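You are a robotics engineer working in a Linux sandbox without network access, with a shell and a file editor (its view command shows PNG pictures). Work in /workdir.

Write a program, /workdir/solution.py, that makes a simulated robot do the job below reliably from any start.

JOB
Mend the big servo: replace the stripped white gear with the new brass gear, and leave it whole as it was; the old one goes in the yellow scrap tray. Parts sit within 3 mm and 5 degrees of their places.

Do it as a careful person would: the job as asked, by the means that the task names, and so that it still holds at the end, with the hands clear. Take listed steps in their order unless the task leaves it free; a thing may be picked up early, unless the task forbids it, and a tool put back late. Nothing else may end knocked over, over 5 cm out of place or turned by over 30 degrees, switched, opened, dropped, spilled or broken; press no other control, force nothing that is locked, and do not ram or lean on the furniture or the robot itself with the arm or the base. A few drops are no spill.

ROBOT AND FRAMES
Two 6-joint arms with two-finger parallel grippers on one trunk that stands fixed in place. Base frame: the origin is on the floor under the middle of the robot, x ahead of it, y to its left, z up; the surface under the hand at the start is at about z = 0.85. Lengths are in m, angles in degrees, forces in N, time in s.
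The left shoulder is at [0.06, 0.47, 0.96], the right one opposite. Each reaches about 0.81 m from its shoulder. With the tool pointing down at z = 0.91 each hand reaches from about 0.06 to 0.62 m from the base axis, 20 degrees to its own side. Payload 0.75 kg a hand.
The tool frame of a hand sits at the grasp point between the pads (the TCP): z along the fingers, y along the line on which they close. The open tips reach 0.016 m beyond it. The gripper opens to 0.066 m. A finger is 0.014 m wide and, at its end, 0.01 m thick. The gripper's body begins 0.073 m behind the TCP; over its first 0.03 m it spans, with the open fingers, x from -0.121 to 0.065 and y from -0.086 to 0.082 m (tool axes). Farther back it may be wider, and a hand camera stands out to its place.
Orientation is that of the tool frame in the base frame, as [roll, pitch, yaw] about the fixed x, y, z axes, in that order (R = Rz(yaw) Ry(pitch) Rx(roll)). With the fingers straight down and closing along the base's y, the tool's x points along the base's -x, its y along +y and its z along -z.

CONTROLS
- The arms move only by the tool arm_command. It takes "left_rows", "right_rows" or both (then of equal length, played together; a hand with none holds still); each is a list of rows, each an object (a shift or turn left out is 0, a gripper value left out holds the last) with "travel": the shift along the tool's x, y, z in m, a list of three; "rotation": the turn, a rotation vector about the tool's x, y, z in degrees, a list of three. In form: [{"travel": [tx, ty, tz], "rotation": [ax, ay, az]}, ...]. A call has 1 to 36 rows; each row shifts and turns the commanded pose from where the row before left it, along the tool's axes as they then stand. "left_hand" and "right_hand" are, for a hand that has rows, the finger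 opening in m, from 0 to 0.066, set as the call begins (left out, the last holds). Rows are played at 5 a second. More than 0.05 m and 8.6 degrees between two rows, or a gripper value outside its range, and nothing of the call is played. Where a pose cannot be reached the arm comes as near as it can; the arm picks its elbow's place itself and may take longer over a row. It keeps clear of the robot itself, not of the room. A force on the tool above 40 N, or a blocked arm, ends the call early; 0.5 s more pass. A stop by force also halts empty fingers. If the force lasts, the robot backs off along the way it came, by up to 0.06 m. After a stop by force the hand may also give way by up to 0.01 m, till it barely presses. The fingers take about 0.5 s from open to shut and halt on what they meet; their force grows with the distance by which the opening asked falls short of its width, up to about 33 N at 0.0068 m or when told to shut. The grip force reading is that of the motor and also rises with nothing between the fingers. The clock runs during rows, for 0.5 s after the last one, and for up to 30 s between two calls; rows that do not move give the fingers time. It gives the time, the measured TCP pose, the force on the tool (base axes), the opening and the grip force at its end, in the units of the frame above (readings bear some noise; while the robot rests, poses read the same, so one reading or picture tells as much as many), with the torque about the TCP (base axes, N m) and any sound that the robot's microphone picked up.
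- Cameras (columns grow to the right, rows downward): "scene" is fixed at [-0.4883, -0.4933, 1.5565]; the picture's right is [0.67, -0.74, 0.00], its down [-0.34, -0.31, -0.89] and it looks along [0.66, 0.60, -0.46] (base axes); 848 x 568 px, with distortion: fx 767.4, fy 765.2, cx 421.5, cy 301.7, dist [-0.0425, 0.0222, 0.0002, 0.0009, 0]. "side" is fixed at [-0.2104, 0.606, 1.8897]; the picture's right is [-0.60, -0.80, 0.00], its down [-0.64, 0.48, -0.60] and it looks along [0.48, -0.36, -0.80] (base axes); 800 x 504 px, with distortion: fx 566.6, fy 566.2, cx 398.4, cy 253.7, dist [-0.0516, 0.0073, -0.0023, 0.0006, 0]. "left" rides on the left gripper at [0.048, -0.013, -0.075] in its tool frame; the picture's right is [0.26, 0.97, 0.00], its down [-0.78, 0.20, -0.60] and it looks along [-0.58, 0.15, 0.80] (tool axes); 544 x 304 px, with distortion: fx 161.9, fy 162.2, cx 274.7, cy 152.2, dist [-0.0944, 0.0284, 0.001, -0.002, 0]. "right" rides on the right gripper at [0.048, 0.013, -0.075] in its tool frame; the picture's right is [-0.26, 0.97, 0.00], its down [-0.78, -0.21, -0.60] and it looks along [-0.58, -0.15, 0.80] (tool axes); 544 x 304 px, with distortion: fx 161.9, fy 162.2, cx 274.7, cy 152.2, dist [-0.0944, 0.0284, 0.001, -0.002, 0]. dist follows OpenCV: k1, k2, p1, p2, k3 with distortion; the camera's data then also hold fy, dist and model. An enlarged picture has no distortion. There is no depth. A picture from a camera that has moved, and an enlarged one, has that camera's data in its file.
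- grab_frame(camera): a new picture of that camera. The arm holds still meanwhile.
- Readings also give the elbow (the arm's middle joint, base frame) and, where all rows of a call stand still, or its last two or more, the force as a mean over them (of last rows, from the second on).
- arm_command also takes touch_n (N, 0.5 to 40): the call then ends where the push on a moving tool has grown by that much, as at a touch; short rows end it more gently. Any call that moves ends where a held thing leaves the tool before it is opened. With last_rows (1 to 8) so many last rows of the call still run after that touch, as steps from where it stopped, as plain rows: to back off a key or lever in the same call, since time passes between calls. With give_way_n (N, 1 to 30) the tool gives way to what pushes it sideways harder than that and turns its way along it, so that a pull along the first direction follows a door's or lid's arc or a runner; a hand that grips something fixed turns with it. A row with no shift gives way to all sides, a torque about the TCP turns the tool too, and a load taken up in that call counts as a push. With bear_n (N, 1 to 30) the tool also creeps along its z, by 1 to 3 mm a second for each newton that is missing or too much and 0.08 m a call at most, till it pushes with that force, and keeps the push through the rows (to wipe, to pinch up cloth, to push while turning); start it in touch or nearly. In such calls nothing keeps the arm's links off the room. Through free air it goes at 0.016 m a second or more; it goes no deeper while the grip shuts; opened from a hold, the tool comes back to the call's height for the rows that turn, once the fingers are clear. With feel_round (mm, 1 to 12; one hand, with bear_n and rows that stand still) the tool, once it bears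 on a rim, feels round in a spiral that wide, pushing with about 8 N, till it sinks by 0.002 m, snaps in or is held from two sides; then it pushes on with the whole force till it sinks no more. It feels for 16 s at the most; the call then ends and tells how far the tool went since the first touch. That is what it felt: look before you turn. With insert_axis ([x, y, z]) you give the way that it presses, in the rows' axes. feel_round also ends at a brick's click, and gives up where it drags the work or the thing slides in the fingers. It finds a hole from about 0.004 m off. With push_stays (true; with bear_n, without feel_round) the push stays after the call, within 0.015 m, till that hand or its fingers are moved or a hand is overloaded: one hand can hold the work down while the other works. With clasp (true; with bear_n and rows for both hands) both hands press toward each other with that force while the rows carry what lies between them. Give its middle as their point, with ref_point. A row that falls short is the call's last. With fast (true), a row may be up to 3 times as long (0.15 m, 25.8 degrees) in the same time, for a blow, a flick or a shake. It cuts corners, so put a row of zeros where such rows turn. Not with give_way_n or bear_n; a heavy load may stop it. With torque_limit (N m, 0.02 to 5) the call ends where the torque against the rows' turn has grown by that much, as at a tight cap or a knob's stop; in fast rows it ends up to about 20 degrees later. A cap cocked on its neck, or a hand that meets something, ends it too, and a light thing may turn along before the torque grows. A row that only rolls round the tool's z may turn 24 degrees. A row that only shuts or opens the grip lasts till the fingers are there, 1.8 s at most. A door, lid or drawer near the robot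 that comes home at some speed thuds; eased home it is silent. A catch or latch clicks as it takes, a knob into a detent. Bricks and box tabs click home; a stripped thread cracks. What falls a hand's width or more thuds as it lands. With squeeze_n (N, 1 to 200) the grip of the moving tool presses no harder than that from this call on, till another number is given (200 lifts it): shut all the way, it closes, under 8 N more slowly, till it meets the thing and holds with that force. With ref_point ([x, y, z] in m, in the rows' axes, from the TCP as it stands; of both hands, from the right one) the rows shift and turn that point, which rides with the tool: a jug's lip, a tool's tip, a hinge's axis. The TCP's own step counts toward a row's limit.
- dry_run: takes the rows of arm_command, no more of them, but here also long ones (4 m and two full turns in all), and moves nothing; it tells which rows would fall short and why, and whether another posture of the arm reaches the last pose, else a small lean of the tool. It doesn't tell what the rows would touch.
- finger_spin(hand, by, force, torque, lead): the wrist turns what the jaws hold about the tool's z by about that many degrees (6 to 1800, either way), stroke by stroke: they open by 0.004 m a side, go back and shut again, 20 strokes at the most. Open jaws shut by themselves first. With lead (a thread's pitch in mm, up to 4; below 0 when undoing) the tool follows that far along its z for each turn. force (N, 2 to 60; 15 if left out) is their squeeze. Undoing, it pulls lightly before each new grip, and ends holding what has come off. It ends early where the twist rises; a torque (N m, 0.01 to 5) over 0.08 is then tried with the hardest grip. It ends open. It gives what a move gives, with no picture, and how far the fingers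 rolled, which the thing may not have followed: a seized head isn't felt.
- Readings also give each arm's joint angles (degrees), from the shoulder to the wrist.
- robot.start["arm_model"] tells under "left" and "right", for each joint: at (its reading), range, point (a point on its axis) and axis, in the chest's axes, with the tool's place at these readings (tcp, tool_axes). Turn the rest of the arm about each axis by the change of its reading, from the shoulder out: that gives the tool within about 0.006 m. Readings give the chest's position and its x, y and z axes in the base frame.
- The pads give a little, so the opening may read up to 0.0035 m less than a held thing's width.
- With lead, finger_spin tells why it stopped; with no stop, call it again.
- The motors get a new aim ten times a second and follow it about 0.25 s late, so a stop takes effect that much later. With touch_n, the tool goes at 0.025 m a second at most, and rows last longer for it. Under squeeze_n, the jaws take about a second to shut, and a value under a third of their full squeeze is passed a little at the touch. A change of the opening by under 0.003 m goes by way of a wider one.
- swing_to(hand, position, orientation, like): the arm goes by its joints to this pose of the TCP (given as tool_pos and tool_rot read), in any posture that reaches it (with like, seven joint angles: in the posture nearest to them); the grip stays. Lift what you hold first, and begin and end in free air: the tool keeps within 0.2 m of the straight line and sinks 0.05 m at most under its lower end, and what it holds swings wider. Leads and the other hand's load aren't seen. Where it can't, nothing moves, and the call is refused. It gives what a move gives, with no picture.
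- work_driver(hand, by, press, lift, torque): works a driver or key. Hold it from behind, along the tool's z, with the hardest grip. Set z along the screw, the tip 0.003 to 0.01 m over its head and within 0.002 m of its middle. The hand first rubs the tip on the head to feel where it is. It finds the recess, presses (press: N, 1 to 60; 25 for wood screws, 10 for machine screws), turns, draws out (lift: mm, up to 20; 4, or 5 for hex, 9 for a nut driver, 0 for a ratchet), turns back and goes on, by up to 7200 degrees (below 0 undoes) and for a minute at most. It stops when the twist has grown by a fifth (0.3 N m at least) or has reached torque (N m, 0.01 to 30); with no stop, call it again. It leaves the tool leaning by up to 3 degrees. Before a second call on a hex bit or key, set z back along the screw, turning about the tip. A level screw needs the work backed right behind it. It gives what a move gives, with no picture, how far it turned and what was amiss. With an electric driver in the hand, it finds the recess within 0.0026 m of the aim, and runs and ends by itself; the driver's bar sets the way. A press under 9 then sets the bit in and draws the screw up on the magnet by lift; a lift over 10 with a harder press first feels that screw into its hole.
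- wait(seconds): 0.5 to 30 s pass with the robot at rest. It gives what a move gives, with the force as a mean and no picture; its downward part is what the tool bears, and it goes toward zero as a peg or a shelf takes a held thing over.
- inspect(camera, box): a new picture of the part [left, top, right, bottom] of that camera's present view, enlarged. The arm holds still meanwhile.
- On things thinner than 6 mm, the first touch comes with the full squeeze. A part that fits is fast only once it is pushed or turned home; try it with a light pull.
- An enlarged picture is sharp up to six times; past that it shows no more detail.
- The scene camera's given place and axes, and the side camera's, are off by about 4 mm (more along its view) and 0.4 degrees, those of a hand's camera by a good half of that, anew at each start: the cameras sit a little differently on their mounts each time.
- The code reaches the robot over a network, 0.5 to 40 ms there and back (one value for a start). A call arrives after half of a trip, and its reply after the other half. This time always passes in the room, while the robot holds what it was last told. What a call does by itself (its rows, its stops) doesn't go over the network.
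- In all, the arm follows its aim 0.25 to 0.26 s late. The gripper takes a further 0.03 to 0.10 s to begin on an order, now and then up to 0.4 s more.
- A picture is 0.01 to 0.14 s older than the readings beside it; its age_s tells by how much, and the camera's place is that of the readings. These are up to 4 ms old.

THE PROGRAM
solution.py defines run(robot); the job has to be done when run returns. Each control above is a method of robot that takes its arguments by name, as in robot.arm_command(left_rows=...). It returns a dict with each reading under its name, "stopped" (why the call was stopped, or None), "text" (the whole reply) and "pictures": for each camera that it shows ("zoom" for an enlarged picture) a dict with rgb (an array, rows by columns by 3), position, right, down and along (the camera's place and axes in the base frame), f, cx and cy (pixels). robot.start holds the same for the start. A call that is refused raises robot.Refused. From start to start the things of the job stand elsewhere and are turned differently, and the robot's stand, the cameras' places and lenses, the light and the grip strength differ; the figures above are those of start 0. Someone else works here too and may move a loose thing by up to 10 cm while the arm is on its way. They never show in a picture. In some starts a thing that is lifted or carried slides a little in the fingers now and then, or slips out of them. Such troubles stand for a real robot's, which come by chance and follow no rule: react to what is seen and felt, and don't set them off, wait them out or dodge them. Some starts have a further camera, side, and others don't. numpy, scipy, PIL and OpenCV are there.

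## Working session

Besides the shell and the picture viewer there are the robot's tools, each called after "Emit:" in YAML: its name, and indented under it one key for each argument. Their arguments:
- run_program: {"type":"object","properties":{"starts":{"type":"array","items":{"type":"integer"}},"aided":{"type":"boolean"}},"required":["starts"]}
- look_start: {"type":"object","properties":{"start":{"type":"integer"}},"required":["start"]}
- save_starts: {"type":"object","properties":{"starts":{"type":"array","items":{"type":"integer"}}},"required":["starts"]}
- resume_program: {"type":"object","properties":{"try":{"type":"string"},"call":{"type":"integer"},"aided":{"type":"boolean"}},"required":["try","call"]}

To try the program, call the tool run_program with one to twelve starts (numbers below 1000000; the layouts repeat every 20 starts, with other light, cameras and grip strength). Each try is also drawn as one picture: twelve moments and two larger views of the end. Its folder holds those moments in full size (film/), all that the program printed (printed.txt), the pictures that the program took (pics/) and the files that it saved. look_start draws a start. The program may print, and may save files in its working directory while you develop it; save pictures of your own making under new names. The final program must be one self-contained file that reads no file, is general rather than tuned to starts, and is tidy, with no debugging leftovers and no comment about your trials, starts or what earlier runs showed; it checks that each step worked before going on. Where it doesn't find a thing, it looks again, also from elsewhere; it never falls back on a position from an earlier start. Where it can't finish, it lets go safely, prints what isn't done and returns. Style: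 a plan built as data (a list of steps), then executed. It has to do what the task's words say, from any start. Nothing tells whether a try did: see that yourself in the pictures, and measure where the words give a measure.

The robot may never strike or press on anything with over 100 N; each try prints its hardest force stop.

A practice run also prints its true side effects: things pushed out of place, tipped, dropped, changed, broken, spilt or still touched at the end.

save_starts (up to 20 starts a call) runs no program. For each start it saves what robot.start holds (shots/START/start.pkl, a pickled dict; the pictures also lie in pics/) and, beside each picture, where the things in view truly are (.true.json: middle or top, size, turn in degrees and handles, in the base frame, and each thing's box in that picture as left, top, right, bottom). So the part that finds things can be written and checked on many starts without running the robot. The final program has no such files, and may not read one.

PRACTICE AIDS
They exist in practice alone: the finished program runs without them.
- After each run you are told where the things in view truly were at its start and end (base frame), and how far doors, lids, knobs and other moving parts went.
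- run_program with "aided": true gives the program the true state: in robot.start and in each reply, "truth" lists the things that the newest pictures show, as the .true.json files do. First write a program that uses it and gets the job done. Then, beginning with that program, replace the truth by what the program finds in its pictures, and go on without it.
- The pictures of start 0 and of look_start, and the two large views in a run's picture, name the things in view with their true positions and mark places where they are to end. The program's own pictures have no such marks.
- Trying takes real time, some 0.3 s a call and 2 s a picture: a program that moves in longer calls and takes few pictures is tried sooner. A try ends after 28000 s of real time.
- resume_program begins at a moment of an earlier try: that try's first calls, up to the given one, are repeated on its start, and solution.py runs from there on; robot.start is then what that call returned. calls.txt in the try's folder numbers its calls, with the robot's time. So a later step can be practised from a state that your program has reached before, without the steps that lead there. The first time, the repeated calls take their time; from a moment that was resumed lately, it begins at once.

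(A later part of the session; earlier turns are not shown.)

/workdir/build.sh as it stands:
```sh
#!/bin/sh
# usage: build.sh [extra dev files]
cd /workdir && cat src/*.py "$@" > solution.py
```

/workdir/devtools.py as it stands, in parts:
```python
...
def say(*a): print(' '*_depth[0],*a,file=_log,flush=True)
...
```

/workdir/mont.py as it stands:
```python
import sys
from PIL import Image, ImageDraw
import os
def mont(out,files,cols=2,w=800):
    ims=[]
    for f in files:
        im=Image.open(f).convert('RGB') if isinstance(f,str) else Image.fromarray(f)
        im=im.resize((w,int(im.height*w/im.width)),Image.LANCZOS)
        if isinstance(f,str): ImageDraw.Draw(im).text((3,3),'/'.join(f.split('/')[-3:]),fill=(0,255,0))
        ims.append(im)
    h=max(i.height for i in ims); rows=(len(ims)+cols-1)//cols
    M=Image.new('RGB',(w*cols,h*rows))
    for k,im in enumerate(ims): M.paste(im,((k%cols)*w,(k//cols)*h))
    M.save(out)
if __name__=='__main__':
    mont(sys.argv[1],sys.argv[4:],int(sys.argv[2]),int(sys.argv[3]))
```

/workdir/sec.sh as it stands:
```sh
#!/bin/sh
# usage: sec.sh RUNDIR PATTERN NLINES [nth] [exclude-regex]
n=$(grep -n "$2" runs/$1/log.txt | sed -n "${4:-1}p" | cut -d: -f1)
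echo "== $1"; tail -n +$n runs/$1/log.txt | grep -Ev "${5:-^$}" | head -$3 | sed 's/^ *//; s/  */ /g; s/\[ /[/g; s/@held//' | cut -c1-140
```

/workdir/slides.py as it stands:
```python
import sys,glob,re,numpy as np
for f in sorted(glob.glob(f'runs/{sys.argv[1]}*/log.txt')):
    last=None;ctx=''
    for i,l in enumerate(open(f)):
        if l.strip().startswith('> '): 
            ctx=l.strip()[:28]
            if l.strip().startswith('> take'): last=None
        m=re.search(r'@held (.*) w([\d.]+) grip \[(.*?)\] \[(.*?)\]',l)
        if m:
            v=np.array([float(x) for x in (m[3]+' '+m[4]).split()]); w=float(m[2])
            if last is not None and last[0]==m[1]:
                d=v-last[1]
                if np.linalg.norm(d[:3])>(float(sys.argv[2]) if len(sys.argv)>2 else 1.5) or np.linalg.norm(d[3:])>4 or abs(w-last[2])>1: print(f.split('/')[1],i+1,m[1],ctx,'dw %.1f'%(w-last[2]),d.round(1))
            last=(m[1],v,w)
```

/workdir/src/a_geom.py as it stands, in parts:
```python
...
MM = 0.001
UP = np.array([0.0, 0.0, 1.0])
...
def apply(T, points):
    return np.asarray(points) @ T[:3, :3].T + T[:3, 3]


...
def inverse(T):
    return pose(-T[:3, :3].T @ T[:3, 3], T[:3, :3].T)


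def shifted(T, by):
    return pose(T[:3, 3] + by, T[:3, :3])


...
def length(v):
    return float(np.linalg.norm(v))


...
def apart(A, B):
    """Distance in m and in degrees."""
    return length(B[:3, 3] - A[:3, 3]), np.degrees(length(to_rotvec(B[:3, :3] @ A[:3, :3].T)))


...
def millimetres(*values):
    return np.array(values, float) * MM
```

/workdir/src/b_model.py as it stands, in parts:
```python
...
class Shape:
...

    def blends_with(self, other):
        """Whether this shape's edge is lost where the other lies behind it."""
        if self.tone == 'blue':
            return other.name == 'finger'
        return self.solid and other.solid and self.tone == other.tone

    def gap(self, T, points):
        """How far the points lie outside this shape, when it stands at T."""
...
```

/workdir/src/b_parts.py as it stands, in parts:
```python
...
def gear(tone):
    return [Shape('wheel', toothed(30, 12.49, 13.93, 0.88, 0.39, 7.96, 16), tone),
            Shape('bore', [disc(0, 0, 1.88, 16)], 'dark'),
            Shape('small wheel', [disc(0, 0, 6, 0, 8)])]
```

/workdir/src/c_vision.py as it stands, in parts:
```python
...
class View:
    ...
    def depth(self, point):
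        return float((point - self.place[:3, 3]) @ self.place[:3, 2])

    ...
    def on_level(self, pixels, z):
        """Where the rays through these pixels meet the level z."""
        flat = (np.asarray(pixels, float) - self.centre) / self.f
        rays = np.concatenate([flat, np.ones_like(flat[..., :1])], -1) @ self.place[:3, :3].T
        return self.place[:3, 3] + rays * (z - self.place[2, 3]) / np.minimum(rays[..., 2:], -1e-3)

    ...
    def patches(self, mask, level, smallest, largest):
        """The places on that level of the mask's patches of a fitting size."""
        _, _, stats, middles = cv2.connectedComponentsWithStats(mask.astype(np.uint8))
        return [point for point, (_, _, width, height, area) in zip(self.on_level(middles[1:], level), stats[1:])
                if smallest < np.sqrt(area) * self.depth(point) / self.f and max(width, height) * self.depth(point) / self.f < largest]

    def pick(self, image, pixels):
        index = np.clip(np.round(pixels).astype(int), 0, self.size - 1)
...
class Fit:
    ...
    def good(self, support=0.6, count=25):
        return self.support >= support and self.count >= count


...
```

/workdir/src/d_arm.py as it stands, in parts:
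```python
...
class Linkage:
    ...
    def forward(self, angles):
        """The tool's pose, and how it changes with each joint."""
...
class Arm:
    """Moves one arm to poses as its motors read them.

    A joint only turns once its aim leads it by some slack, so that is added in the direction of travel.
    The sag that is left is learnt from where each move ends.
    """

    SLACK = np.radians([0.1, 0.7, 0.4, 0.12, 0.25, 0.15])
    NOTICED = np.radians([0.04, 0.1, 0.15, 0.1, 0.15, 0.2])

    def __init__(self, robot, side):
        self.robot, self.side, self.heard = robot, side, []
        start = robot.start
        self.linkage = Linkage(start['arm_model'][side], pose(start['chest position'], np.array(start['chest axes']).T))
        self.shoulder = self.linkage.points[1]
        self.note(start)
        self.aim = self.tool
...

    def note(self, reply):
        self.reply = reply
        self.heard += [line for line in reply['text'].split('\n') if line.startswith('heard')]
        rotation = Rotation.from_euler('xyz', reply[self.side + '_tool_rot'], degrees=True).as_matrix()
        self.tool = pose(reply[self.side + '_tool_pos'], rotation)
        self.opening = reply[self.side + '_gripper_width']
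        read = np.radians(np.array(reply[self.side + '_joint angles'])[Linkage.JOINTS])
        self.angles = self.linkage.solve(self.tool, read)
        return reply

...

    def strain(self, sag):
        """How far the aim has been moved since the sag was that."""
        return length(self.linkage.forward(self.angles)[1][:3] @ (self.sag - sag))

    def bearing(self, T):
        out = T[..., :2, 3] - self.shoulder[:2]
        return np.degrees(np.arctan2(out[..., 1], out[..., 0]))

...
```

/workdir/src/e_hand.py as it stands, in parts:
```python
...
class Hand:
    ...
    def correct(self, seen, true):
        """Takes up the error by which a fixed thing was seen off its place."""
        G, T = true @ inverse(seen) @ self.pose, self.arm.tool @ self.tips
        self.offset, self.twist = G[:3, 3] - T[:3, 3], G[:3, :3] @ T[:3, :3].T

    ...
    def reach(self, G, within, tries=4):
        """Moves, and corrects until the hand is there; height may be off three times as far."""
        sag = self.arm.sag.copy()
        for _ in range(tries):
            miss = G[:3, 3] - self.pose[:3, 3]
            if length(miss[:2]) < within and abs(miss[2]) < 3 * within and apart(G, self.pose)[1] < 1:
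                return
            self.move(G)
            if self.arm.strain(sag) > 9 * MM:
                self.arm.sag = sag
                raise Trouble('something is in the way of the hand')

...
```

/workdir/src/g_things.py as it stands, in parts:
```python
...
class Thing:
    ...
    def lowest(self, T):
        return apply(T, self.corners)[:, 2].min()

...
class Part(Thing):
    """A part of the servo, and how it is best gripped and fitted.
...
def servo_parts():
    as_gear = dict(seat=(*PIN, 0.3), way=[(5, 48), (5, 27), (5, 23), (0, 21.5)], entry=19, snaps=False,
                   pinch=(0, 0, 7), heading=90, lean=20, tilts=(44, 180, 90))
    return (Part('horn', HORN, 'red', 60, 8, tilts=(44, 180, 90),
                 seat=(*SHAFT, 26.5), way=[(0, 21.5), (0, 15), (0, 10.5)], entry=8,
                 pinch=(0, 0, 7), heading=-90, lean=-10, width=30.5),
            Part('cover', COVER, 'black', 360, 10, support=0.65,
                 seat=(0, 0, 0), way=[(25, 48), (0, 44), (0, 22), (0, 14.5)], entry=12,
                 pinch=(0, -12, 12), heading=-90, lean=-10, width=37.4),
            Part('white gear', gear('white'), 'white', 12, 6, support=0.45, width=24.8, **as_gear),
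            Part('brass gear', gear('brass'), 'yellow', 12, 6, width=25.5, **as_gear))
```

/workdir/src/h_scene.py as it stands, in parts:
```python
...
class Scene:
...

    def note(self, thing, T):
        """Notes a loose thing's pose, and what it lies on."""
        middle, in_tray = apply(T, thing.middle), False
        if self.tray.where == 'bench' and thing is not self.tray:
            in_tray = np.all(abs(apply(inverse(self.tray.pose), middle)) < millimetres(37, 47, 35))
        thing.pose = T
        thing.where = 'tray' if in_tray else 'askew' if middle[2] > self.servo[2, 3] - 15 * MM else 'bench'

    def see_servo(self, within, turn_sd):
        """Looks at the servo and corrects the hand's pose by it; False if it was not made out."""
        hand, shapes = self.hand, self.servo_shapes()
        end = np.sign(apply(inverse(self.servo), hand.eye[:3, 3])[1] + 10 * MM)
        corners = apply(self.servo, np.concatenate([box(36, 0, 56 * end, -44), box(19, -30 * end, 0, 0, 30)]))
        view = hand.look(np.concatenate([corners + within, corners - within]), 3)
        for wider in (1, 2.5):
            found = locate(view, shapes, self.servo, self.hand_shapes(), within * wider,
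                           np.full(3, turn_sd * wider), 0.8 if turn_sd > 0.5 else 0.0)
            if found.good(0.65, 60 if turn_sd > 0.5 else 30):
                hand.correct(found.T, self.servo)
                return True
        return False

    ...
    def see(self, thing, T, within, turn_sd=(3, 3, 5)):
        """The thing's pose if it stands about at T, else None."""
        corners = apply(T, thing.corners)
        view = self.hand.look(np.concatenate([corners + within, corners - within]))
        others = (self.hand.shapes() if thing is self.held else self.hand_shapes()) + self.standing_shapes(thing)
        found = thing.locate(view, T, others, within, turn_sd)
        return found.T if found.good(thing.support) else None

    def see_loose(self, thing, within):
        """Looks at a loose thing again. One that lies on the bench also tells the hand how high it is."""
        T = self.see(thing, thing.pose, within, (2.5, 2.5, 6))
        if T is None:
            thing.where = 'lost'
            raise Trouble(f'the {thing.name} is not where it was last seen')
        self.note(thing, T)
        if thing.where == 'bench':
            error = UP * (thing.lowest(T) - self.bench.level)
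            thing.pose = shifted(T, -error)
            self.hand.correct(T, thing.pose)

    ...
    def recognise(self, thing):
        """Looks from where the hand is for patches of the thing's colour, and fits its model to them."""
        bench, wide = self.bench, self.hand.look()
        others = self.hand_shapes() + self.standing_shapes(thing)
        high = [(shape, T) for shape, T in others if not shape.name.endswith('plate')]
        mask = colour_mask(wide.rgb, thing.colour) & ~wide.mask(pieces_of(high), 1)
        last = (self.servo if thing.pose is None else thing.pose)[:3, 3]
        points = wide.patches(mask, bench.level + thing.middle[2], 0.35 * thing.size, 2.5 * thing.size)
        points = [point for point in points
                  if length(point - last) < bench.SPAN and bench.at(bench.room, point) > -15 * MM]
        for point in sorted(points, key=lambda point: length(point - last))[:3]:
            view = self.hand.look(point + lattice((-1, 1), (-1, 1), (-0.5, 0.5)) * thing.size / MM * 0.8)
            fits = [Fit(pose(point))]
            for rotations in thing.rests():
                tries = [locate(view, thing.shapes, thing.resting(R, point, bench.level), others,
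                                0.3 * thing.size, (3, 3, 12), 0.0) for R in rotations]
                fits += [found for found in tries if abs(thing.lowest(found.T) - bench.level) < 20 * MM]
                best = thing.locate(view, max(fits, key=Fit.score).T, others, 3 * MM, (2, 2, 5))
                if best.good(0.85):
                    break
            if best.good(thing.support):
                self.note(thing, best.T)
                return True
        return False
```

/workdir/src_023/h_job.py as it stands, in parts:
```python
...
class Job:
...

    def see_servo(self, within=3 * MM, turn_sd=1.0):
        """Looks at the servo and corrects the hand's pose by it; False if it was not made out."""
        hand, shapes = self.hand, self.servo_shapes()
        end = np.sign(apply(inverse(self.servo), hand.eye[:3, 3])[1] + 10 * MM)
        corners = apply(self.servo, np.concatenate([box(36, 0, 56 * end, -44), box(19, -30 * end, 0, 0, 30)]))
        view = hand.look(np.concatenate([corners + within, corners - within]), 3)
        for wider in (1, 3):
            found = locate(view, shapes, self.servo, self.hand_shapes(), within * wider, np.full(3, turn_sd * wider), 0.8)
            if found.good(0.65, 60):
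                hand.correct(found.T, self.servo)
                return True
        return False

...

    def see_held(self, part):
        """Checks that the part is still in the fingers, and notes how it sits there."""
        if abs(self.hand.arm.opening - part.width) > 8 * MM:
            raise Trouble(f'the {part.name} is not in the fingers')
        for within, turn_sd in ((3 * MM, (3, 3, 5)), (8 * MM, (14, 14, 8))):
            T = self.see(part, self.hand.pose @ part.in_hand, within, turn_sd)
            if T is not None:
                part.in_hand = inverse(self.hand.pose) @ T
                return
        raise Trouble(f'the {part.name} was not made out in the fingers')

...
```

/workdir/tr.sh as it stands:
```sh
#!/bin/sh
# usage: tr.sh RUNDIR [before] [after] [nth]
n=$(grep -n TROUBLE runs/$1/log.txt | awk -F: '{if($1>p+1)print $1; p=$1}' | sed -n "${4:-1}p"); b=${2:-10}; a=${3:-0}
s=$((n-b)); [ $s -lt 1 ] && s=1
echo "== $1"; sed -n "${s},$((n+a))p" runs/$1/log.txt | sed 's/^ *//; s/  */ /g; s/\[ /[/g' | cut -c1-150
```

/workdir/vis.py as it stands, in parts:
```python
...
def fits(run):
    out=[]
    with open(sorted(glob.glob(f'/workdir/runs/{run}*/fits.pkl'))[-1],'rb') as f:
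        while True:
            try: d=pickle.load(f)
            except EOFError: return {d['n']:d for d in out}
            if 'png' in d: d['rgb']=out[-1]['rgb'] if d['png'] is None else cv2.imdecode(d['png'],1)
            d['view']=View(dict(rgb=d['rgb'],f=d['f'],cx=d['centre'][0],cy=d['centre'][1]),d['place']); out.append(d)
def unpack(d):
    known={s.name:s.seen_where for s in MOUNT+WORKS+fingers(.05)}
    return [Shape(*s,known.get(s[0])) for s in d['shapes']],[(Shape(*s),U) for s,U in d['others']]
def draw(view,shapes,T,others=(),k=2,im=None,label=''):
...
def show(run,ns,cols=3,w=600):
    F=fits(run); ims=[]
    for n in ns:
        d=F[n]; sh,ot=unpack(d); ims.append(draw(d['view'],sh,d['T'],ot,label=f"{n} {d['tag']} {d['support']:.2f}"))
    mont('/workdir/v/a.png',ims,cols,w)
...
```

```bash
            for camera in cameras + [hand]:
                self.servo = self.spot_servo(camera, 0.85)
                if self.servo is not None:
                    self.bench = Bench(self.servo)
                    return
        raise Trouble('the servo was not found')

    def survey(self):
        """Measures the fingers, maps the bench, and finds the tray and the new gear."""
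        hand, finger_views, bench_views = self.hand, [], []
        for x, y in LOOKOUTS:
            self.look_over(self.servo[:3, 3] + millimetres(x, y, 0))
            bench_views.append(hand.look())
            finger_views.append(hand.look_at_fingers())
        hand.calibrate(finger_views)
        for view in bench_views:
            self.bench.note(view, hand.shapes(view.place) + self.standing_shapes())
        self.find(self.tray)
        self.find(self.brass)

    def shift(self, name, destination):
        """Takes a part to the bench, the tray or its seat on the servo."""
        part = self.things[name]
        deliver = {'bench': self.set_down, 'tray': self.scrap, 'servo': self.put_on}[destination]
        for _ in range(ATTEMPTS):
            try:
                self.get_clear()
                if part.where == 'lost':
                    self.find(part)
                if part.where not in (destination, 'hand'):
                    self.take(part)
                if part.where == 'hand':
                    deliver(part)
            except Trouble as trouble:
                print(f'Trying again: {trouble}.')
            if part.where == destination:
                return
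        raise Trouble(f'the {name} could not be brought to the {destination}')

    def withdraw(self):
        self.travel(self.choose_lookout(self.servo[:3, 3]))


PLAN = [
    ('find the servo', Job.find_servo, ()),
    ('look over the bench', Job.survey, ()),
    ('take the horn off', Job.shift, ('horn', 'bench')),
    ('take the cover off', Job.shift, ('cover', 'bench')),
    ('put the white gear in the scrap tray', Job.shift, ('white gear', 'tray')),
    ('fit the brass gear', Job.shift, ('brass gear', 'servo')),
    ('put the cover back', Job.shift, ('cover', 'servo')),
    ('put the horn back', Job.shift, ('horn', 'servo')),
    ('take the hand away', Job.withdraw, ()),
]


def run(robot):
    job = Job(robot)
    for number, (_, step, arguments) in enumerate(PLAN):
        try:
            step(job, *arguments)
        except (Trouble, robot.Refused) as trouble:
            print(f'Stopped: {trouble}. Not done: {"; ".join(text for text, _, _ in PLAN[number:])}.')
            job.give_up()
            return
    print('The servo is mended.')
E
python3 - <<'E'
def sub(f,a,b):
    s=open(f).read(); assert a in s,(f,a); open(f,'w').write(s.replace(a,b))
import os; os.chdir('/workdir')
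sub('src/e_hand.py',"WIDE_OPEN = 0.066\n","WIDE_OPEN = 0.066\nEMPTY = 5 * MM\n")
sub('src/a_geom.py',"def inverse(T):",'''def carried(poses, points):
    """The points as each of the poses places them."""
    return np.einsum('gij,pj->gpi', poses[:, :3, :3], points) + poses[:, None, :3, 3]


def inverse(T):''')
sub('src/a_geom.py',"def millimetres(",'''def lack(values, wanted, unit):
    """A cost that grows with the square of what the values fall short by."""
    return (np.maximum(wanted - values, 0) / unit) ** 2


def millimetres(''')
s=open('src/f_bench.py').read(); a=s.index("        points = np.einsum")
s=s[:a]+'''        points = carried(poses, points)
        gaps = np.min([shape.gap(T, points).min(1) for shape, T in known if shape.solid], 0)
        return (lack(self.at(self.room, points).min(1), 30 * MM, 4 * MM) + lack(gaps, margin, 0.08 * margin)
                + lack(points[..., 2].min(1) - self.level, 3 * MM, 0.4 * MM))


'''
open('src/f_bench.py','w').write(s)
sub('src/e_hand.py',"""        too_far = np.linalg.norm(wrists - self.arm.shoulder, axis=1) - 0.57
        too_twisted = abs(self.arm.roll(grips)) - 155
        return (np.maximum(too_far, 0) / (3 * MM)) ** 2 + np.maximum(too_twisted, 0) ** 2
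""","""        return (lack(0.57 - np.linalg.norm(wrists - self.arm.shoulder, axis=1), 0, 3 * MM)
                + lack(155 - abs(self.arm.roll(grips)), 0, 1))
""")
sub('src/c_vision.py',"*(np.eye(3) * turn_sd * 0.7), *(np.eye(3) * turn_sd * -0.7)]","*(0.7 * np.diag(turn_sd)), *(-0.7 * np.diag(turn_sd))]")
sub('devtools.py',"'spot_servo recognise find choose_grip choose_spot choose_drop travel look_over take lift let_go set_down scrap put_on recover find_servo survey shift withdraw'","'spot_servo recognise find choose_grip choose_spot choose_drop travel look_over take lift let_go set_down scrap put_on engage press_home give_up turn_over find_servo survey shift withdraw'")
sub('devtools.py',"""    try: _held(self,part)
""","""    try: return _held(self,part)
""")
sub('devtools.py',"'off',desc(self.offset(part))","'off',desc(inverse(self.servo@part.seat)@self.hand.pose@part.in_hand)")
sub('devtools.py',"_note=Arm.note","""_strain=Arm.strain
def _st(self,sag):
    r=_strain(self,sag)
    if r>.005: say(f'strain {r*1000:.1f}')
    return r
Arm.strain=_st
_note=Arm.note""")
sub('vis.py',"    known={s.name:s.seen_where","    known={s.name:s.seen_where")
E
./build.sh devtools.py && python3 -c "import solution" && rm -f log.txt; awk 'length>120{print FILENAME":"FNR}' src/*.py
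```

```text
src/c_vision.py:88
```

```bash
cd /workdir && cat > ed.py <<'E'
import os; os.chdir('/workdir')
def sub(f,a,b):
    f=f if '.' in f else [f'src/{n}' for n in sorted(os.listdir('src')) if n.startswith(f)][0]
    s=open(f).read(); assert s.count(a)==1,(f,s.count(a),a); open(f,'w').write(s.replace(a,b))
def cut(f,a,b,new):
    f=f if '.' in f else [f'src/{n}' for n in sorted(os.listdir('src')) if n.startswith(f)][0]
    s=open(f).read(); i=s.index(a); j=s.index(b,i+1) if b else len(s); open(f,'w').write(s[:i]+new+s[j:])
E
python3 - <<'E'
from ed import *
sub('c_',"""        return [point for point, (_, _, width, height, area) in zip(self.on_level(middles[1:], level), stats[1:])
                if smallest < np.sqrt(area) * self.depth(point) / self.f and max(width, height) * self.depth(point) / self.f < largest]
""","""        return [point for point, (_, _, width, height, area) in zip(self.on_level(middles[1:], level), stats[1:])
                for pixel in [self.depth(point) / self.f]
                if smallest < np.sqrt(area) * pixel and max(width, height) * pixel < largest]
""")
sub('h_',"""                self.note(thing, best.T)
                return True
        return False
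""","""                self.note(thing, best.T)
                return True
        return thing in self.parts and thing.pose is not None and self.recognise_on_seat(thing)

    def recognise_on_seat(self, part):
        for height in (0, part.entry):
            T = self.see(part, self.servo @ shifted(part.seat, UP * height), 8 * MM, (8, 8, 8))
            if T is not None:
                self.note(part, T)
                return True
        return False
""")
E
./build.sh devtools.py && python3 -c "import solution" && rm -f log.txt
```

```text
(no output)
```

Emit:
run_program:
  starts: [2,13,26,34]
  aided: true

```text
start 2: the program ran to its end; ended at 266 s after 140 calls; force stops 0; side effects: none; picture: runs/024_start2/film.png
truly, at the start (base frame, m): new brass gear middle [0.296, 0.191, 0.86], turned 31.0 degrees; black gear cover middle [0.355, 0.08, 0.912], turned -90.0 degrees; red servo horn middle [0.355, 0.061, 0.934], turned -90.0 degrees; scrap tray top [0.352, -0.035, 0.854], turned 97.0 degrees; yellow scrap tray middle [0.352, -0.035, 0.862], turned 97.0 degrees; big servo leaflet middle [0.379, 0.462, 0.983], turned -89.0 degrees; aa battery middle [0.42, -0.34, 0.857], turned -77.0 degrees; wire cutters handle middle [0.602, 0.084, 0.856], turned to -0.0 degrees (shut 0.0, open 22.0); wire cutters middle [0.603, 0.052, 0.855], turned -21.0 degrees; camera tripod middle [0.755, 0.062, 1.115], turned -39.0 degrees
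truly, at the end (base frame, m): new brass gear middle [0.279, -0.018, 0.859], turned 39.0 degrees; black gear cover middle [0.273, 0.081, 0.862], turned -89.0 degrees; red servo horn middle [0.449, 0.13, 0.858], turned -149.0 degrees; stripped white gear middle [0.353, -0.033, 0.862], turned -59.0 degrees; scrap tray top [0.352, -0.035, 0.854], turned 97.0 degrees; yellow scrap tray middle [0.352, -0.035, 0.862], turned 97.0 degrees; aa battery middle [0.42, -0.34, 0.857], turned -77.0 degrees; wire cutters middle [0.603, 0.052, 0.855], turned -21.0 degrees; wire cutters handle middle [0.602, 0.084, 0.856], turned to -0.0 degrees (shut 0.0, open 22.0); big servo leaflet middle [0.379, 0.462, 0.983], turned -89.0 degrees
truly, parts that move: wire cutters handle turns from 0 (shut) to 22 (open) degrees: -0 at the start, -0 to -0 on the way, -0 at the end
The brass gear sits badly in the fingers; setting it down for a new grip.
Trying again: the brass gear is not where it was last seen.
Trying again: there is no room for the hand.
Trying again: there is no room for the hand.
Trying again: there is no room for the hand.
Trying again: there is no room for the hand.
Trying again: there is no room for the hand.
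Trying again: there is no room for the hand.
Trying again: there is no room for the hand.
Trying again: there is no room for the hand.
Trying again: there is no room for the hand.
Stopped: the brass gear could not be brought to the servo. Not done: fit the brass gear; put the cover back; put the horn back; take the hand away.

start 13: the program ran to its end; ended at 272 s after 182 calls; force stops 0; side effects: none; picture: runs/024_start13/film.png
truly, at the start (base frame, m): new brass gear middle [0.431, -0.05, 0.858], turned 19.0 degrees; black gear cover middle [0.455, 0.08, 0.912], turned -90.0 degrees; red servo horn middle [0.455, 0.061, 0.934], turned -90.0 degrees; scrap tray top [0.445, -0.15, 0.854], turned -90.0 degrees; yellow scrap tray middle [0.445, -0.15, 0.862], turned -90.0 degrees
truly, at the end (base frame, m): new brass gear middle [0.431, -0.05, 0.858], turned 19.0 degrees; black gear cover middle [0.368, 0.1, 0.862], turned -89.0 degrees; red servo horn middle [0.37, 0.03, 0.858], turned -89.0 degrees; stripped white gear middle [0.452, -0.154, 0.863], turned -105.0 degrees; scrap tray top [0.445, -0.15, 0.854], turned -90.0 degrees; yellow scrap tray middle [0.445, -0.15, 0.862], turned -90.0 degrees; wire cutters middle [0.703, 0.052, 0.855], turned -21.0 degrees; aa battery middle [0.52, -0.34, 0.857], turned -77.0 degrees; wire cutters handle middle [0.702, 0.084, 0.856], turned to -0.0 degrees (shut 0.0, open 22.0); big servo leaflet middle [0.47, 0.472, 0.983], turned -90.0 degrees
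truly, parts that move: wire cutters handle turns from 0 (shut) to 22 (open) degrees: -0 at the start, -0 to -0 on the way, -0 at the end
Trying again: something is in the way of the hand.
Trying again: something is in the way of the hand.
Trying again: something is in the way of the hand.
Trying again: something is in the way of the hand.
Trying again: something is in the way of the hand.
Trying again: something is in the way of the hand.
Trying again: something is in the way of the hand.
Trying again: something is in the way of the hand.
Trying again: something is in the way of the hand.
Trying again: something is in the way of the hand.
Stopped: the brass gear could not be brought to the servo. Not done: fit the brass gear; put the cover back; put the horn back; take the hand away.

start 26: the program ran to its end; ended at 523 s after 364 calls; force stops 0; side effects: none; picture: runs/024_start26/film.png
truly, at the start (base frame, m): new brass gear middle [0.431, 0.279, 0.858], turned 177.0 degrees; black gear cover middle [0.355, 0.18, 0.912], turned -90.0 degrees; red servo horn middle [0.355, 0.161, 0.934], turned -90.0 degrees; scrap tray top [0.345, -0.05, 0.854], turned -90.0 degrees; big servo leaflet middle [0.399, 0.57, 0.983], turned -90.0 degrees; wire cutters handle middle [0.602, 0.184, 0.856], turned to -0.0 degrees (shut 0.0, open 22.0); wire cutters middle [0.603, 0.152, 0.855], turned -21.0 degrees; aa battery middle [0.42, -0.24, 0.857], turned -77.0 degrees; yellow scrap tray middle [0.345, -0.05, 0.862], turned -90.0 degrees; camera tripod middle [0.755, 0.162, 1.115], turned -39.0 degrees
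truly, at the end (base frame, m): new brass gear middle [0.355, 0.181, 0.908], turned 6.0 degrees; black gear cover middle [0.355, 0.18, 0.912], turned -89.0 degrees; red servo horn middle [0.355, 0.161, 0.934], turned -89.0 degrees; stripped white gear middle [0.347, -0.047, 0.862], turned -61.0 degrees; scrap tray top [0.345, -0.05, 0.854], turned -90.0 degrees; yellow scrap tray middle [0.345, -0.05, 0.862], turned -90.0 degrees; wire cutters middle [0.603, 0.152, 0.855], turned -21.0 degrees; wire cutters handle middle [0.602, 0.184, 0.856], turned to -0.0 degrees (shut 0.0, open 22.0); aa battery middle [0.42, -0.24, 0.857], turned -77.0 degrees; big servo leaflet middle [0.399, 0.57, 0.983], turned -90.0 degrees
truly, parts that move: wire cutters handle turns from 0 (shut) to 22 (open) degrees: -0 at the start, -0 to -0 on the way, -0 at the end
The brass gear sits badly in the fingers; setting it down for a new grip.
The brass gear sits badly in the fingers; setting it down for a new grip.
The brass gear sits badly in the fingers; setting it down for a new grip.
Trying again: the cover is not where it was last seen.
The servo is mended.

start 34: the program ran to its end; ended at 474 s after 423 calls; force stops 0; side effects: none; picture: runs/024_start34/film.png
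truly, at the start (base frame, m): new brass gear middle [0.317, 0.264, 0.858], turned -158.0 degrees; black gear cover middle [0.405, 0.13, 0.912], turned -90.0 degrees; red servo horn middle [0.405, 0.111, 0.934], turned -90.0 degrees; scrap tray top [0.395, -0.1, 0.854], turned -90.0 degrees; yellow scrap tray middle [0.395, -0.1, 0.862], turned -90.0 degrees; big servo leaflet middle [0.449, 0.52, 0.983], turned -90.0 degrees; aa battery middle [0.47, -0.29, 0.857], turned -77.0 degrees; wire cutters handle middle [0.652, 0.134, 0.856], turned to -0.0 degrees (shut 0.0, open 22.0); wire cutters middle [0.653, 0.102, 0.855], turned -21.0 degrees
truly, at the end (base frame, m): new brass gear middle [0.405, 0.131, 0.908], turned 102.0 degrees; black gear cover middle [0.405, 0.13, 0.912], turned -90.0 degrees; red servo horn middle [0.405, 0.111, 0.934], turned -90.0 degrees; stripped white gear middle [0.395, -0.102, 0.862], turned -60.0 degrees; scrap tray top [0.395, -0.1, 0.854], turned -90.0 degrees; yellow scrap tray middle [0.395, -0.1, 0.862], turned -90.0 degrees; wire cutters middle [0.653, 0.102, 0.855], turned -21.0 degrees; wire cutters handle middle [0.652, 0.134, 0.856], turned to -0.0 degrees (shut 0.0, open 22.0); aa battery middle [0.47, -0.29, 0.857], turned -77.0 degrees; big servo leaflet middle [0.449, 0.52, 0.983], turned -90.0 degrees; camera tripod middle [0.805, 0.112, 1.115], turned -39.0 degrees
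truly, parts that move: wire cutters handle turns from 0 (shut) to 22 (open) degrees: -0 at the start, -0 to -0 on the way, -0 at the end
The brass gear sits badly in the fingers; setting it down for a new grip.
Trying again: something is in the way of the hand.
Trying again: something is in the way of the hand.
The servo is mended.
```

```bash
cd /workdir && ./sec.sh 024_start2 "shift brass" 42 1 "#[0-9]* brass 0.[0-5]"; ./sec.sh 024_start13 "shift brass" 26 1 "#[0-9]* brass 0.[0-5]"
```

```text
== 024_start2
> shift brass gear servo t=156
> take brass gear t=156
> choose_grip brass gear t=156
easiest 65 #316/420
= [0.0 0.0 7.0] [128.5 115.7 -11.2]
> travel [-58.2 113.7 0.9] h4 l40 0.0415 t=156
easiest 44 #15/20
#79 servo 0.39 n104 e0.30 d [4.1 -7.8 -7.8] [-2.2 0.6 -0.0] 
#80 servo 0.82 n241 e0.48 d [9.1 -8.8 10.7] [-0.3 -1.7 1.1] 
#81 brass 0.85 n202 e0.55 d [3.8 2.8 4.2] [-1.4 0.9 -0.2] at [-53.8 110.5 -43.4] [37.4 -37.3 -74.7]
#82 brass 0.85 n201 e0.56 d [4.2 2.2 3.9] [-1.3 0.3 -3.7] at [-53.7 110.2 -43.8] [36.9 -38.0 -74.4]
#83 brass 0.87 n204 e0.53 d [3.5 3.1 4.3] [-1.4 1.4 3.6] at [-53.8 110.6 -43.3] [37.8 -36.9 -74.6]
> choose_grip brass gear t=164
easiest 12 #204/420
= [0.0 0.0 7.0] [128.5 115.7 -11.2]
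#84 brass 0.86 n262 e0.49 d [-0.2 -1.3 -0.2] [-0.3 -0.8 0.0] at [-54.6 110.6 -45.8] [37.1 -37.3 -75.0]
#85 brass 0.87 n266 e0.50 d [-0.3 -1.3 -0.2] [-0.4 -0.7 -4.0] at [-54.6 110.6 -45.8] [37.1 -37.2 -75.0]
#86 brass 0.87 n266 e0.48 d [-0.2 -1.2 -0.1] [-0.2 -0.5 3.8] at [-54.6 110.7 -45.7] [37.4 -37.0 -75.0]
#87 brass 0.83 n300 e0.51 d [0.9 -0.0 -0.0] [0.2 0.1 -0.3] at [-54.5 109.8 -44.8] [37.4 -37.2 -75.3]
#88 brass 0.83 n296 e0.52 d [1.0 -0.2 -0.1] [-0.1 -0.2 -4.1] at [-54.5 109.7 -45.0] [36.9 -37.3 -75.2]
#89 brass 0.81 n293 e0.52 d [0.9 -0.1 -0.1] [-0.1 0.0 3.7] at [-54.5 109.7 -45.0] [37.1 -37.1 -75.3]
#90 brass 0.85 n240 e0.48 d [0.3 -0.2 0.4] [-0.4 0.5 -0.3] at [-54.9 109.4 -44.7] [37.5 -36.5 -75.5]
#92 brass 0.62 n168 e0.57 d [-0.2 0.1 0.0] [1.6 2.1 2.6] at [-54.4 110.0 -44.7] [40.6 -36.3 -75.3]
 brass gear w26.0 grip [0.8 -0.2 0.1] [1.3 10.4 5.7] off [-54.9 108.3 -45.0] [37.5 -36.5 -75.5] F [-5.9, 11.4, 2.2]
> lift brass gear t=180
#93 brass 0.89 n251 e0.38 d [0.1 0.3 -0.1] [1.4 -0.6 0.5] at [-54.5 110.2 -12.4] [38.1 -37.7 -75.2]
#94 brass 0.90 n252 e0.38 d [0.2 0.3 -0.1] [1.3 -0.7 -3.5] at [-54.5 110.2 -12.5] [38.1 -37.8 -75.2]
 brass gear w26.0 grip [0.6 -0.3 0.1] [2.0 9.1 6.0] off [-54.5 109.1 -12.8] [38.1 -37.8 -75.2] F [1.0, 2.4, -10.2]
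> put_on brass gear t=183
> travel [-0.3 6.7 55.0] h84 l-11 t=183
easiest 20 #0/20
#96 servo 0.45 n128 e0.33 d [-5.3 4.5 -9.2] [-0.5 1.3 0.2] 
#97 servo 0.97 n294 e0.31 d [-5.3 11.8 -9.1] [0.4 1.9 0.1] 
#98 brass 0.68 n229 e0.43 d [0.0 0.3 -0.0] [0.7 0.0 0.1] at [1.6 -6.8 51.1] [0.9 -1.0 -0.3]
#99 brass 0.69 n233 e0.44 d [0.0 0.3 -0.0] [0.7 -0.0 -3.9] at [1.6 -6.8 51.1] [0.9 -1.0 -0.3]
#100 brass 0.67 n228 e0.42 d [-0.0 0.3 -0.0] [0.6 0.0 4.1] at [1.6 -6.8 51.1] [0.8 -1.0 -0.3]
#101 brass 0.69 n220 e0.44 d [0.0 0.4 0.2] [0.5 -0.2 0.2] at [1.6 -6.7 51.4] [0.7 -1.2 -0.2]
#102 brass 0.69 n219 e0.44 d [0.1 0.4 0.2] [0.5 -0.2 -3.8] at [1.6 -6.7 51.4] [0.7 -1.2 -0.2]
#103 brass 0.68 n214 e0.42 d [0.0 0.4 0.2] [0.5 -0.1 4.2] at [1.6 -6.7 51.4] [0.7 -1.2 -0.2]
 brass gear w26.0 grip [0.6 -0.3 0.1] [2.0 9.1 6.0] off [1.6 -8.1 50.9] [0.2 -1.1 -0.4] F [10.0, -14.1, 1.1]
> set_down brass gear t=189
> choose_spot brass gear t=189
== 024_start13
> shift brass gear servo t=180
> take brass gear t=180
> choose_grip brass gear t=180
easiest 12 #296/420
= [0.0 0.0 7.0] [110.4 110.4 -29.6]
> travel [-22.0 -133.3 0.1] h163 l-30 0.0415 t=180
easiest 8 #0/20
#54 servo 0.78 n230 e0.46 d [-0.0 -6.5 6.4] [-1.9 -3.2 0.9] 
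#55 brass 0.93 n216 e0.40 d [0.1 3.7 3.6] [1.9 0.8 -0.2] at [-25.6 -132.2 -48.3] [0.8 1.6 72.6]
#56 brass 0.93 n215 e0.40 d [0.4 3.7 3.6] [1.9 0.7 -4.2] at [-25.6 -132.1 -48.3] [0.8 1.6 72.6]
#57 brass 0.93 n214 e0.40 d [-0.2 3.7 3.6] [1.8 0.9 3.8] at [-25.5 -132.2 -48.3] [0.8 1.6 72.6]
> choose_grip brass gear t=184
easiest 5 #198/420
= [0.0 0.0 7.0] [110.4 110.4 -29.6]
strain 5.1
#58 brass 0.89 n292 e0.42 d [-0.0 0.9 -1.9] [0.3 0.0 -0.7] at [-26.4 -131.7 -51.7] [0.9 1.9 59.8]
#59 brass 0.89 n293 e0.41 d [0.1 0.9 -1.9] [0.2 -0.0 -4.6] at [-26.4 -131.7 -51.7] [0.9 1.8 59.9]
#60 brass 0.89 n297 e0.42 d [-0.1 0.9 -1.9] [0.3 0.0 3.3] at [-26.4 -131.7 -51.7] [0.8 1.8 59.9]
strain 6.6
strain 9.2
TROUBLE something is in the way of the hand
> take brass gear t=199
> choose_grip brass gear t=199
easiest 5 #212/420
= [0.0 0.0 7.0] [110.4 110.4 -29.6]
> travel [-26.2 -131.7 2.2] h150 l-28 0.0415 t=199
```

```bash
cd /workdir && sed -n '95,112p' runs/024_start13/calls.txt | cut -c1-260; python3 - <<'E'
from vis import *
show('024_start2',[92,98],2,620)
import shutil; shutil.copy('v/a.png','v/b.png')
ims=[]
for run in ('024_start2','024_start26','024_start34'):
    F=fits(run); ds=[d for d in F.values() if d['tag']=='brass' and d['png'] is not None and abs(d['within']-.003)<1e-6 and d['support']<.72 and d['support']>.5]
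    print(run,[(d['n'],round(d['support'],2)) for d in ds])
    for d in ds[-2:]:
        sh,ot=unpack(d); ims.append(draw(d['view'],sh,d['T'],ot,label=str(d['n']))[:,150:950])
mont('v/a.png',ims,3,560)
E
```

```text
95 153.0 s arm_command
96 153.9 s arm_command
97 154.9 s arm_command
98 155.8 s arm_command
99 156.7 s arm_command
100 157.7 s arm_command
101 158.6 s arm_command
102 159.6 s arm_command
103 160.5 s arm_command
104 161.8 s arm_command
105 161.9 s inspect
106 168.5 s arm_command
107 168.5 s inspect
108 170.3 s inspect
109 172.6 s arm_command
110 174.2 s arm_command
111 175.3 s arm_command
112 176.3 s arm_command
024_start2 [(97, 0.68), (127, 0.71), (131, 0.62), (161, 0.72), (165, 0.66)]
024_start26 [(97, 0.68), (127, 0.71), (131, 0.62), (161, 0.72), (165, 0.66)]
024_start34 [(67, 0.58)]
```

View /workdir/v/a.png

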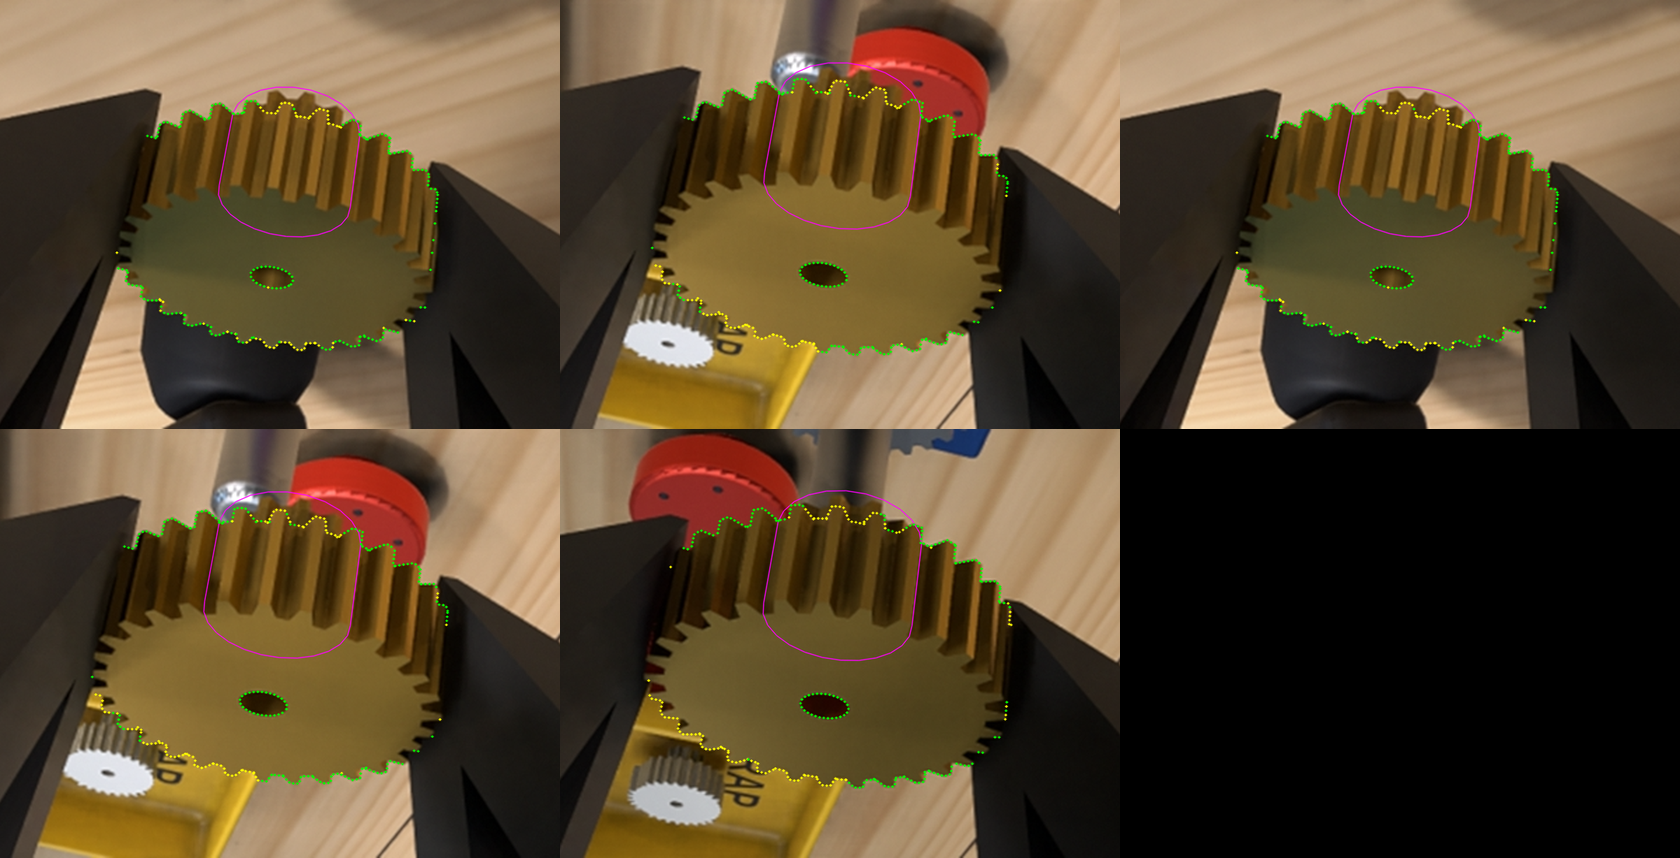

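```bash
cd /workdir && python3 - <<'E'
from ed import *
cut('b_model','    def blends_with','    def gap','''    def blends_with(self, other):
        """Whether this shape's edge is lost where the other lies behind it."""
        if self.solid and other.solid and self.tone == other.tone:
            return True
        return other.name in {'blue': ('finger',), 'brass': ('tray', 'small wheel', 'pinion')}.get(self.tone, ())

''')
sub('g_',"Part('brass gear', gear('brass'), 'yellow', 12, 6, width","Part('brass gear', gear('brass'), 'yellow', 12, 6, support=0.62, width")
sub('vis.py',"glob.glob(f'/workdir/runs/{run}*/fits.pkl')","glob.glob(f'/workdir/runs/{run}/fits.pkl')")
sub('devtools.py',"_note=Arm.note","""_follow=Arm.follow
def _fo(self,poses,learn=0.6,**k):
    z0=self.tool[2,3]
    _follow(self,poses,learn,**k)
    if self.side=='left': say('~ miss',(self.tool[:3,3]-poses[-1][:3,3])*1000,f'dz{(poses[-1][2,3]-z0)*1000:.0f} sag',np.degrees(self.sag),'w',self.ways,'F',self.reply['left_wrist_force'])
Arm.follow=_fo
_note=Arm.note""")
E
./build.sh devtools.py; ./sec.sh 024_start2 "choose_spot brass" 44 1 "#[0-9]* brass 0.[0-4]"; ./tr.sh 024_start34 14 2 1
```

```text
== 024_start2
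> choose_spot brass gear t=189
easiest 46 #162/899
= [-75.0 -90.0 -50.0] [0.0 0.0 -60.4]
> travel [-74.6 -89.5 -8.3] h23 l-11 t=189
easiest 15 #5/20
#104 servo 0.74 n37 e0.36 d [-1.4 1.1 1.3] [0.8 -0.9 0.3] 
#105 servo 0.68 n175 e0.37 d [-0.2 -13.4 14.7] [2.7 2.5 1.3] 
#106 brass 0.85 n278 e0.48 d [-0.1 -0.1 0.2] [-1.0 0.4 -0.1] at [-74.5 -77.5 -25.6] [-1.9 -3.2 -61.8]
#107 brass 0.56 n176 e0.48 d [0.6 0.1 -0.5] [1.3 -1.9 -2.5] at [-73.9 -78.0 -26.2] [-1.1 -6.4 -60.1]
#108 brass 0.79 n260 e0.53 d [-0.4 0.2 0.1] [0.3 1.2 3.2] at [-74.4 -77.1 -25.7] [-0.3 -3.2 -62.5]
 brass gear w26.0 grip [0.7 -0.3 0.2] [1.7 10.1 6.0] off [-74.5 -78.6 -25.9] [-1.9 -3.2 -61.8] F [4.6, -7.7, 6.6]
> let_go brass gear bench t=237
TRUE new brass gear [-76.0 -98.0 -41.0] yaw 39.0 tilt 43
TROUBLE the brass gear is not where it was last seen
TROUBLE the brass gear is not where it was last seen
> find brass gear t=244
> recognise brass gear t=244
#120 brass 0.86 n156 e0.58 d [7.1 3.1 -12.6] [-5.1 3.3 -5.9] at [-72.5 -91.5 -59.8] [-52.7 20.6 108.5]
#121 brass 0.79 n143 e0.57 d [9.3 6.7 -10.9] [14.2 -0.5 6.9] at [-72.3 -91.0 -60.1] [-50.5 35.7 140.7]
#141 brass 0.84 n151 e0.53 d [-0.0 -0.2 0.1] [-0.5 -0.1 -0.3] at [-72.4 -91.5 -59.7] [-52.9 19.9 108.4]
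#142 brass 0.87 n155 e0.56 d [-0.1 0.1 -0.0] [0.4 0.3 -3.8] at [-72.6 -91.7 -59.8] [-52.8 21.2 108.4]
#143 brass 0.84 n150 e0.53 d [-0.0 -0.2 0.1] [-0.8 -0.4 3.3] at [-72.4 -91.4 -59.7] [-52.9 19.2 108.3]
> take brass gear t=244
> choose_grip brass gear t=244
easiest 1184 #333/420
TROUBLE there is no room for the hand
TROUBLE there is no room for the hand
> take brass gear t=244
> choose_grip brass gear t=244
easiest 1184 #333/420
TROUBLE there is no room for the hand
TROUBLE there is no room for the hand
> take brass gear t=244
> choose_grip brass gear t=244
easiest 1184 #333/420
TROUBLE there is no room for the hand
TROUBLE there is no room for the hand
> take brass gear t=244
> choose_grip brass gear t=244
easiest 1184 #333/420
TROUBLE there is no room for the hand
TROUBLE there is no room for the hand
> take brass gear t=244
> choose_grip brass gear t=244
== 024_start34
> choose_grip horn t=395
easiest 0 #210/420
= [0.0 0.0 7.0] [122.0 -122.0 10.7]
> travel [-14.2 -110.3 2.0] h-90 l10 0.0465 t=395
easiest 8 #5/20
#193 servo 0.89 n341 e0.41 d [-0.1 0.3 2.1] [0.6 0.0 0.2] 
#194 horn 1.00 n240 e0.27 d [-0.6 0.5 0.2] [0.6 0.3 -0.3] at [-14.8 -109.8 -49.8] [0.5 0.2 -0.4]
> choose_grip horn t=400
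easiest 0 #210/420
= [0.0 0.0 7.0] [122.0 -122.0 10.7]
#195 horn 0.97 n280 e0.20 d [-0.1 0.1 -0.0] [-0.7 -0.5 -0.0] at [-14.9 -109.7 -50.0] [-0.2 -0.3 -0.4]
strain 6.5
strain 9.0
strain 10.2
TROUBLE something is in the way of the hand
> take horn t=408
> choose_grip horn t=408
```

```bash
cd /workdir && python3 - <<'E'
from ed import *
cut('d_','    def strain','    def bearing','''    def push(self, sag):
        """Roughly the force that comes of the change from that sag, if the tool has not given way to it."""
        shift = length(self.linkage.forward(self.angles)[1][:3] @ (self.sag - sag))
        return self.STIFFNESS * shift / max(length(self.tool[:3, 3] - self.shoulder), 0.35) ** 2

''')
sub('d_',"    NOTICED =","    STIFFNESS = 320\n    NOTICED =")
sub('e_',"if self.arm.strain(sag) > 9 * MM:","if self.arm.push(sag) > 20:")
cut('devtools.py','_strain=Arm.strain','_follow=',"""_push=Arm.push
def _st(self,sag):
    r=_push(self,sag)
    if r>10: say(f'push {r:.1f}')
    return r
Arm.push=_st
""")
sub('h_',"""            if found.good(0.65, 60 if turn_sd > 0.5 else 30):
""","""            near = apart(found.T, self.servo)[0] < within
            if found.good(0.65 if near else 0.78, 60 if turn_sd > 0.5 else 30):
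""")
cut('h_','    def note(','    def see_servo','''    def note(self, thing, T):
        """Notes a loose thing's pose and what it lies on; on the bench, its height is that of the bench."""
        middle, in_tray = apply(T, thing.middle), False
        if self.tray.where == 'bench' and thing is not self.tray:
            in_tray = np.all(abs(apply(inverse(self.tray.pose), middle)) < millimetres(37, 47, 35))
        thing.where = 'tray' if in_tray else 'askew' if middle[2] > self.servo[2, 3] - 15 * MM else 'bench'
        thing.pose = shifted(T, UP * (self.bench.level - thing.lowest(T))) if thing.where == 'bench' else T

''')
cut('h_',"        self.note(thing, T)\n        if thing.where == 'bench':",'    def see_held','''        self.note(thing, T)
        self.hand.correct(T, thing.pose)

''')
E
./build.sh devtools.py
```

```text
(no output)
```

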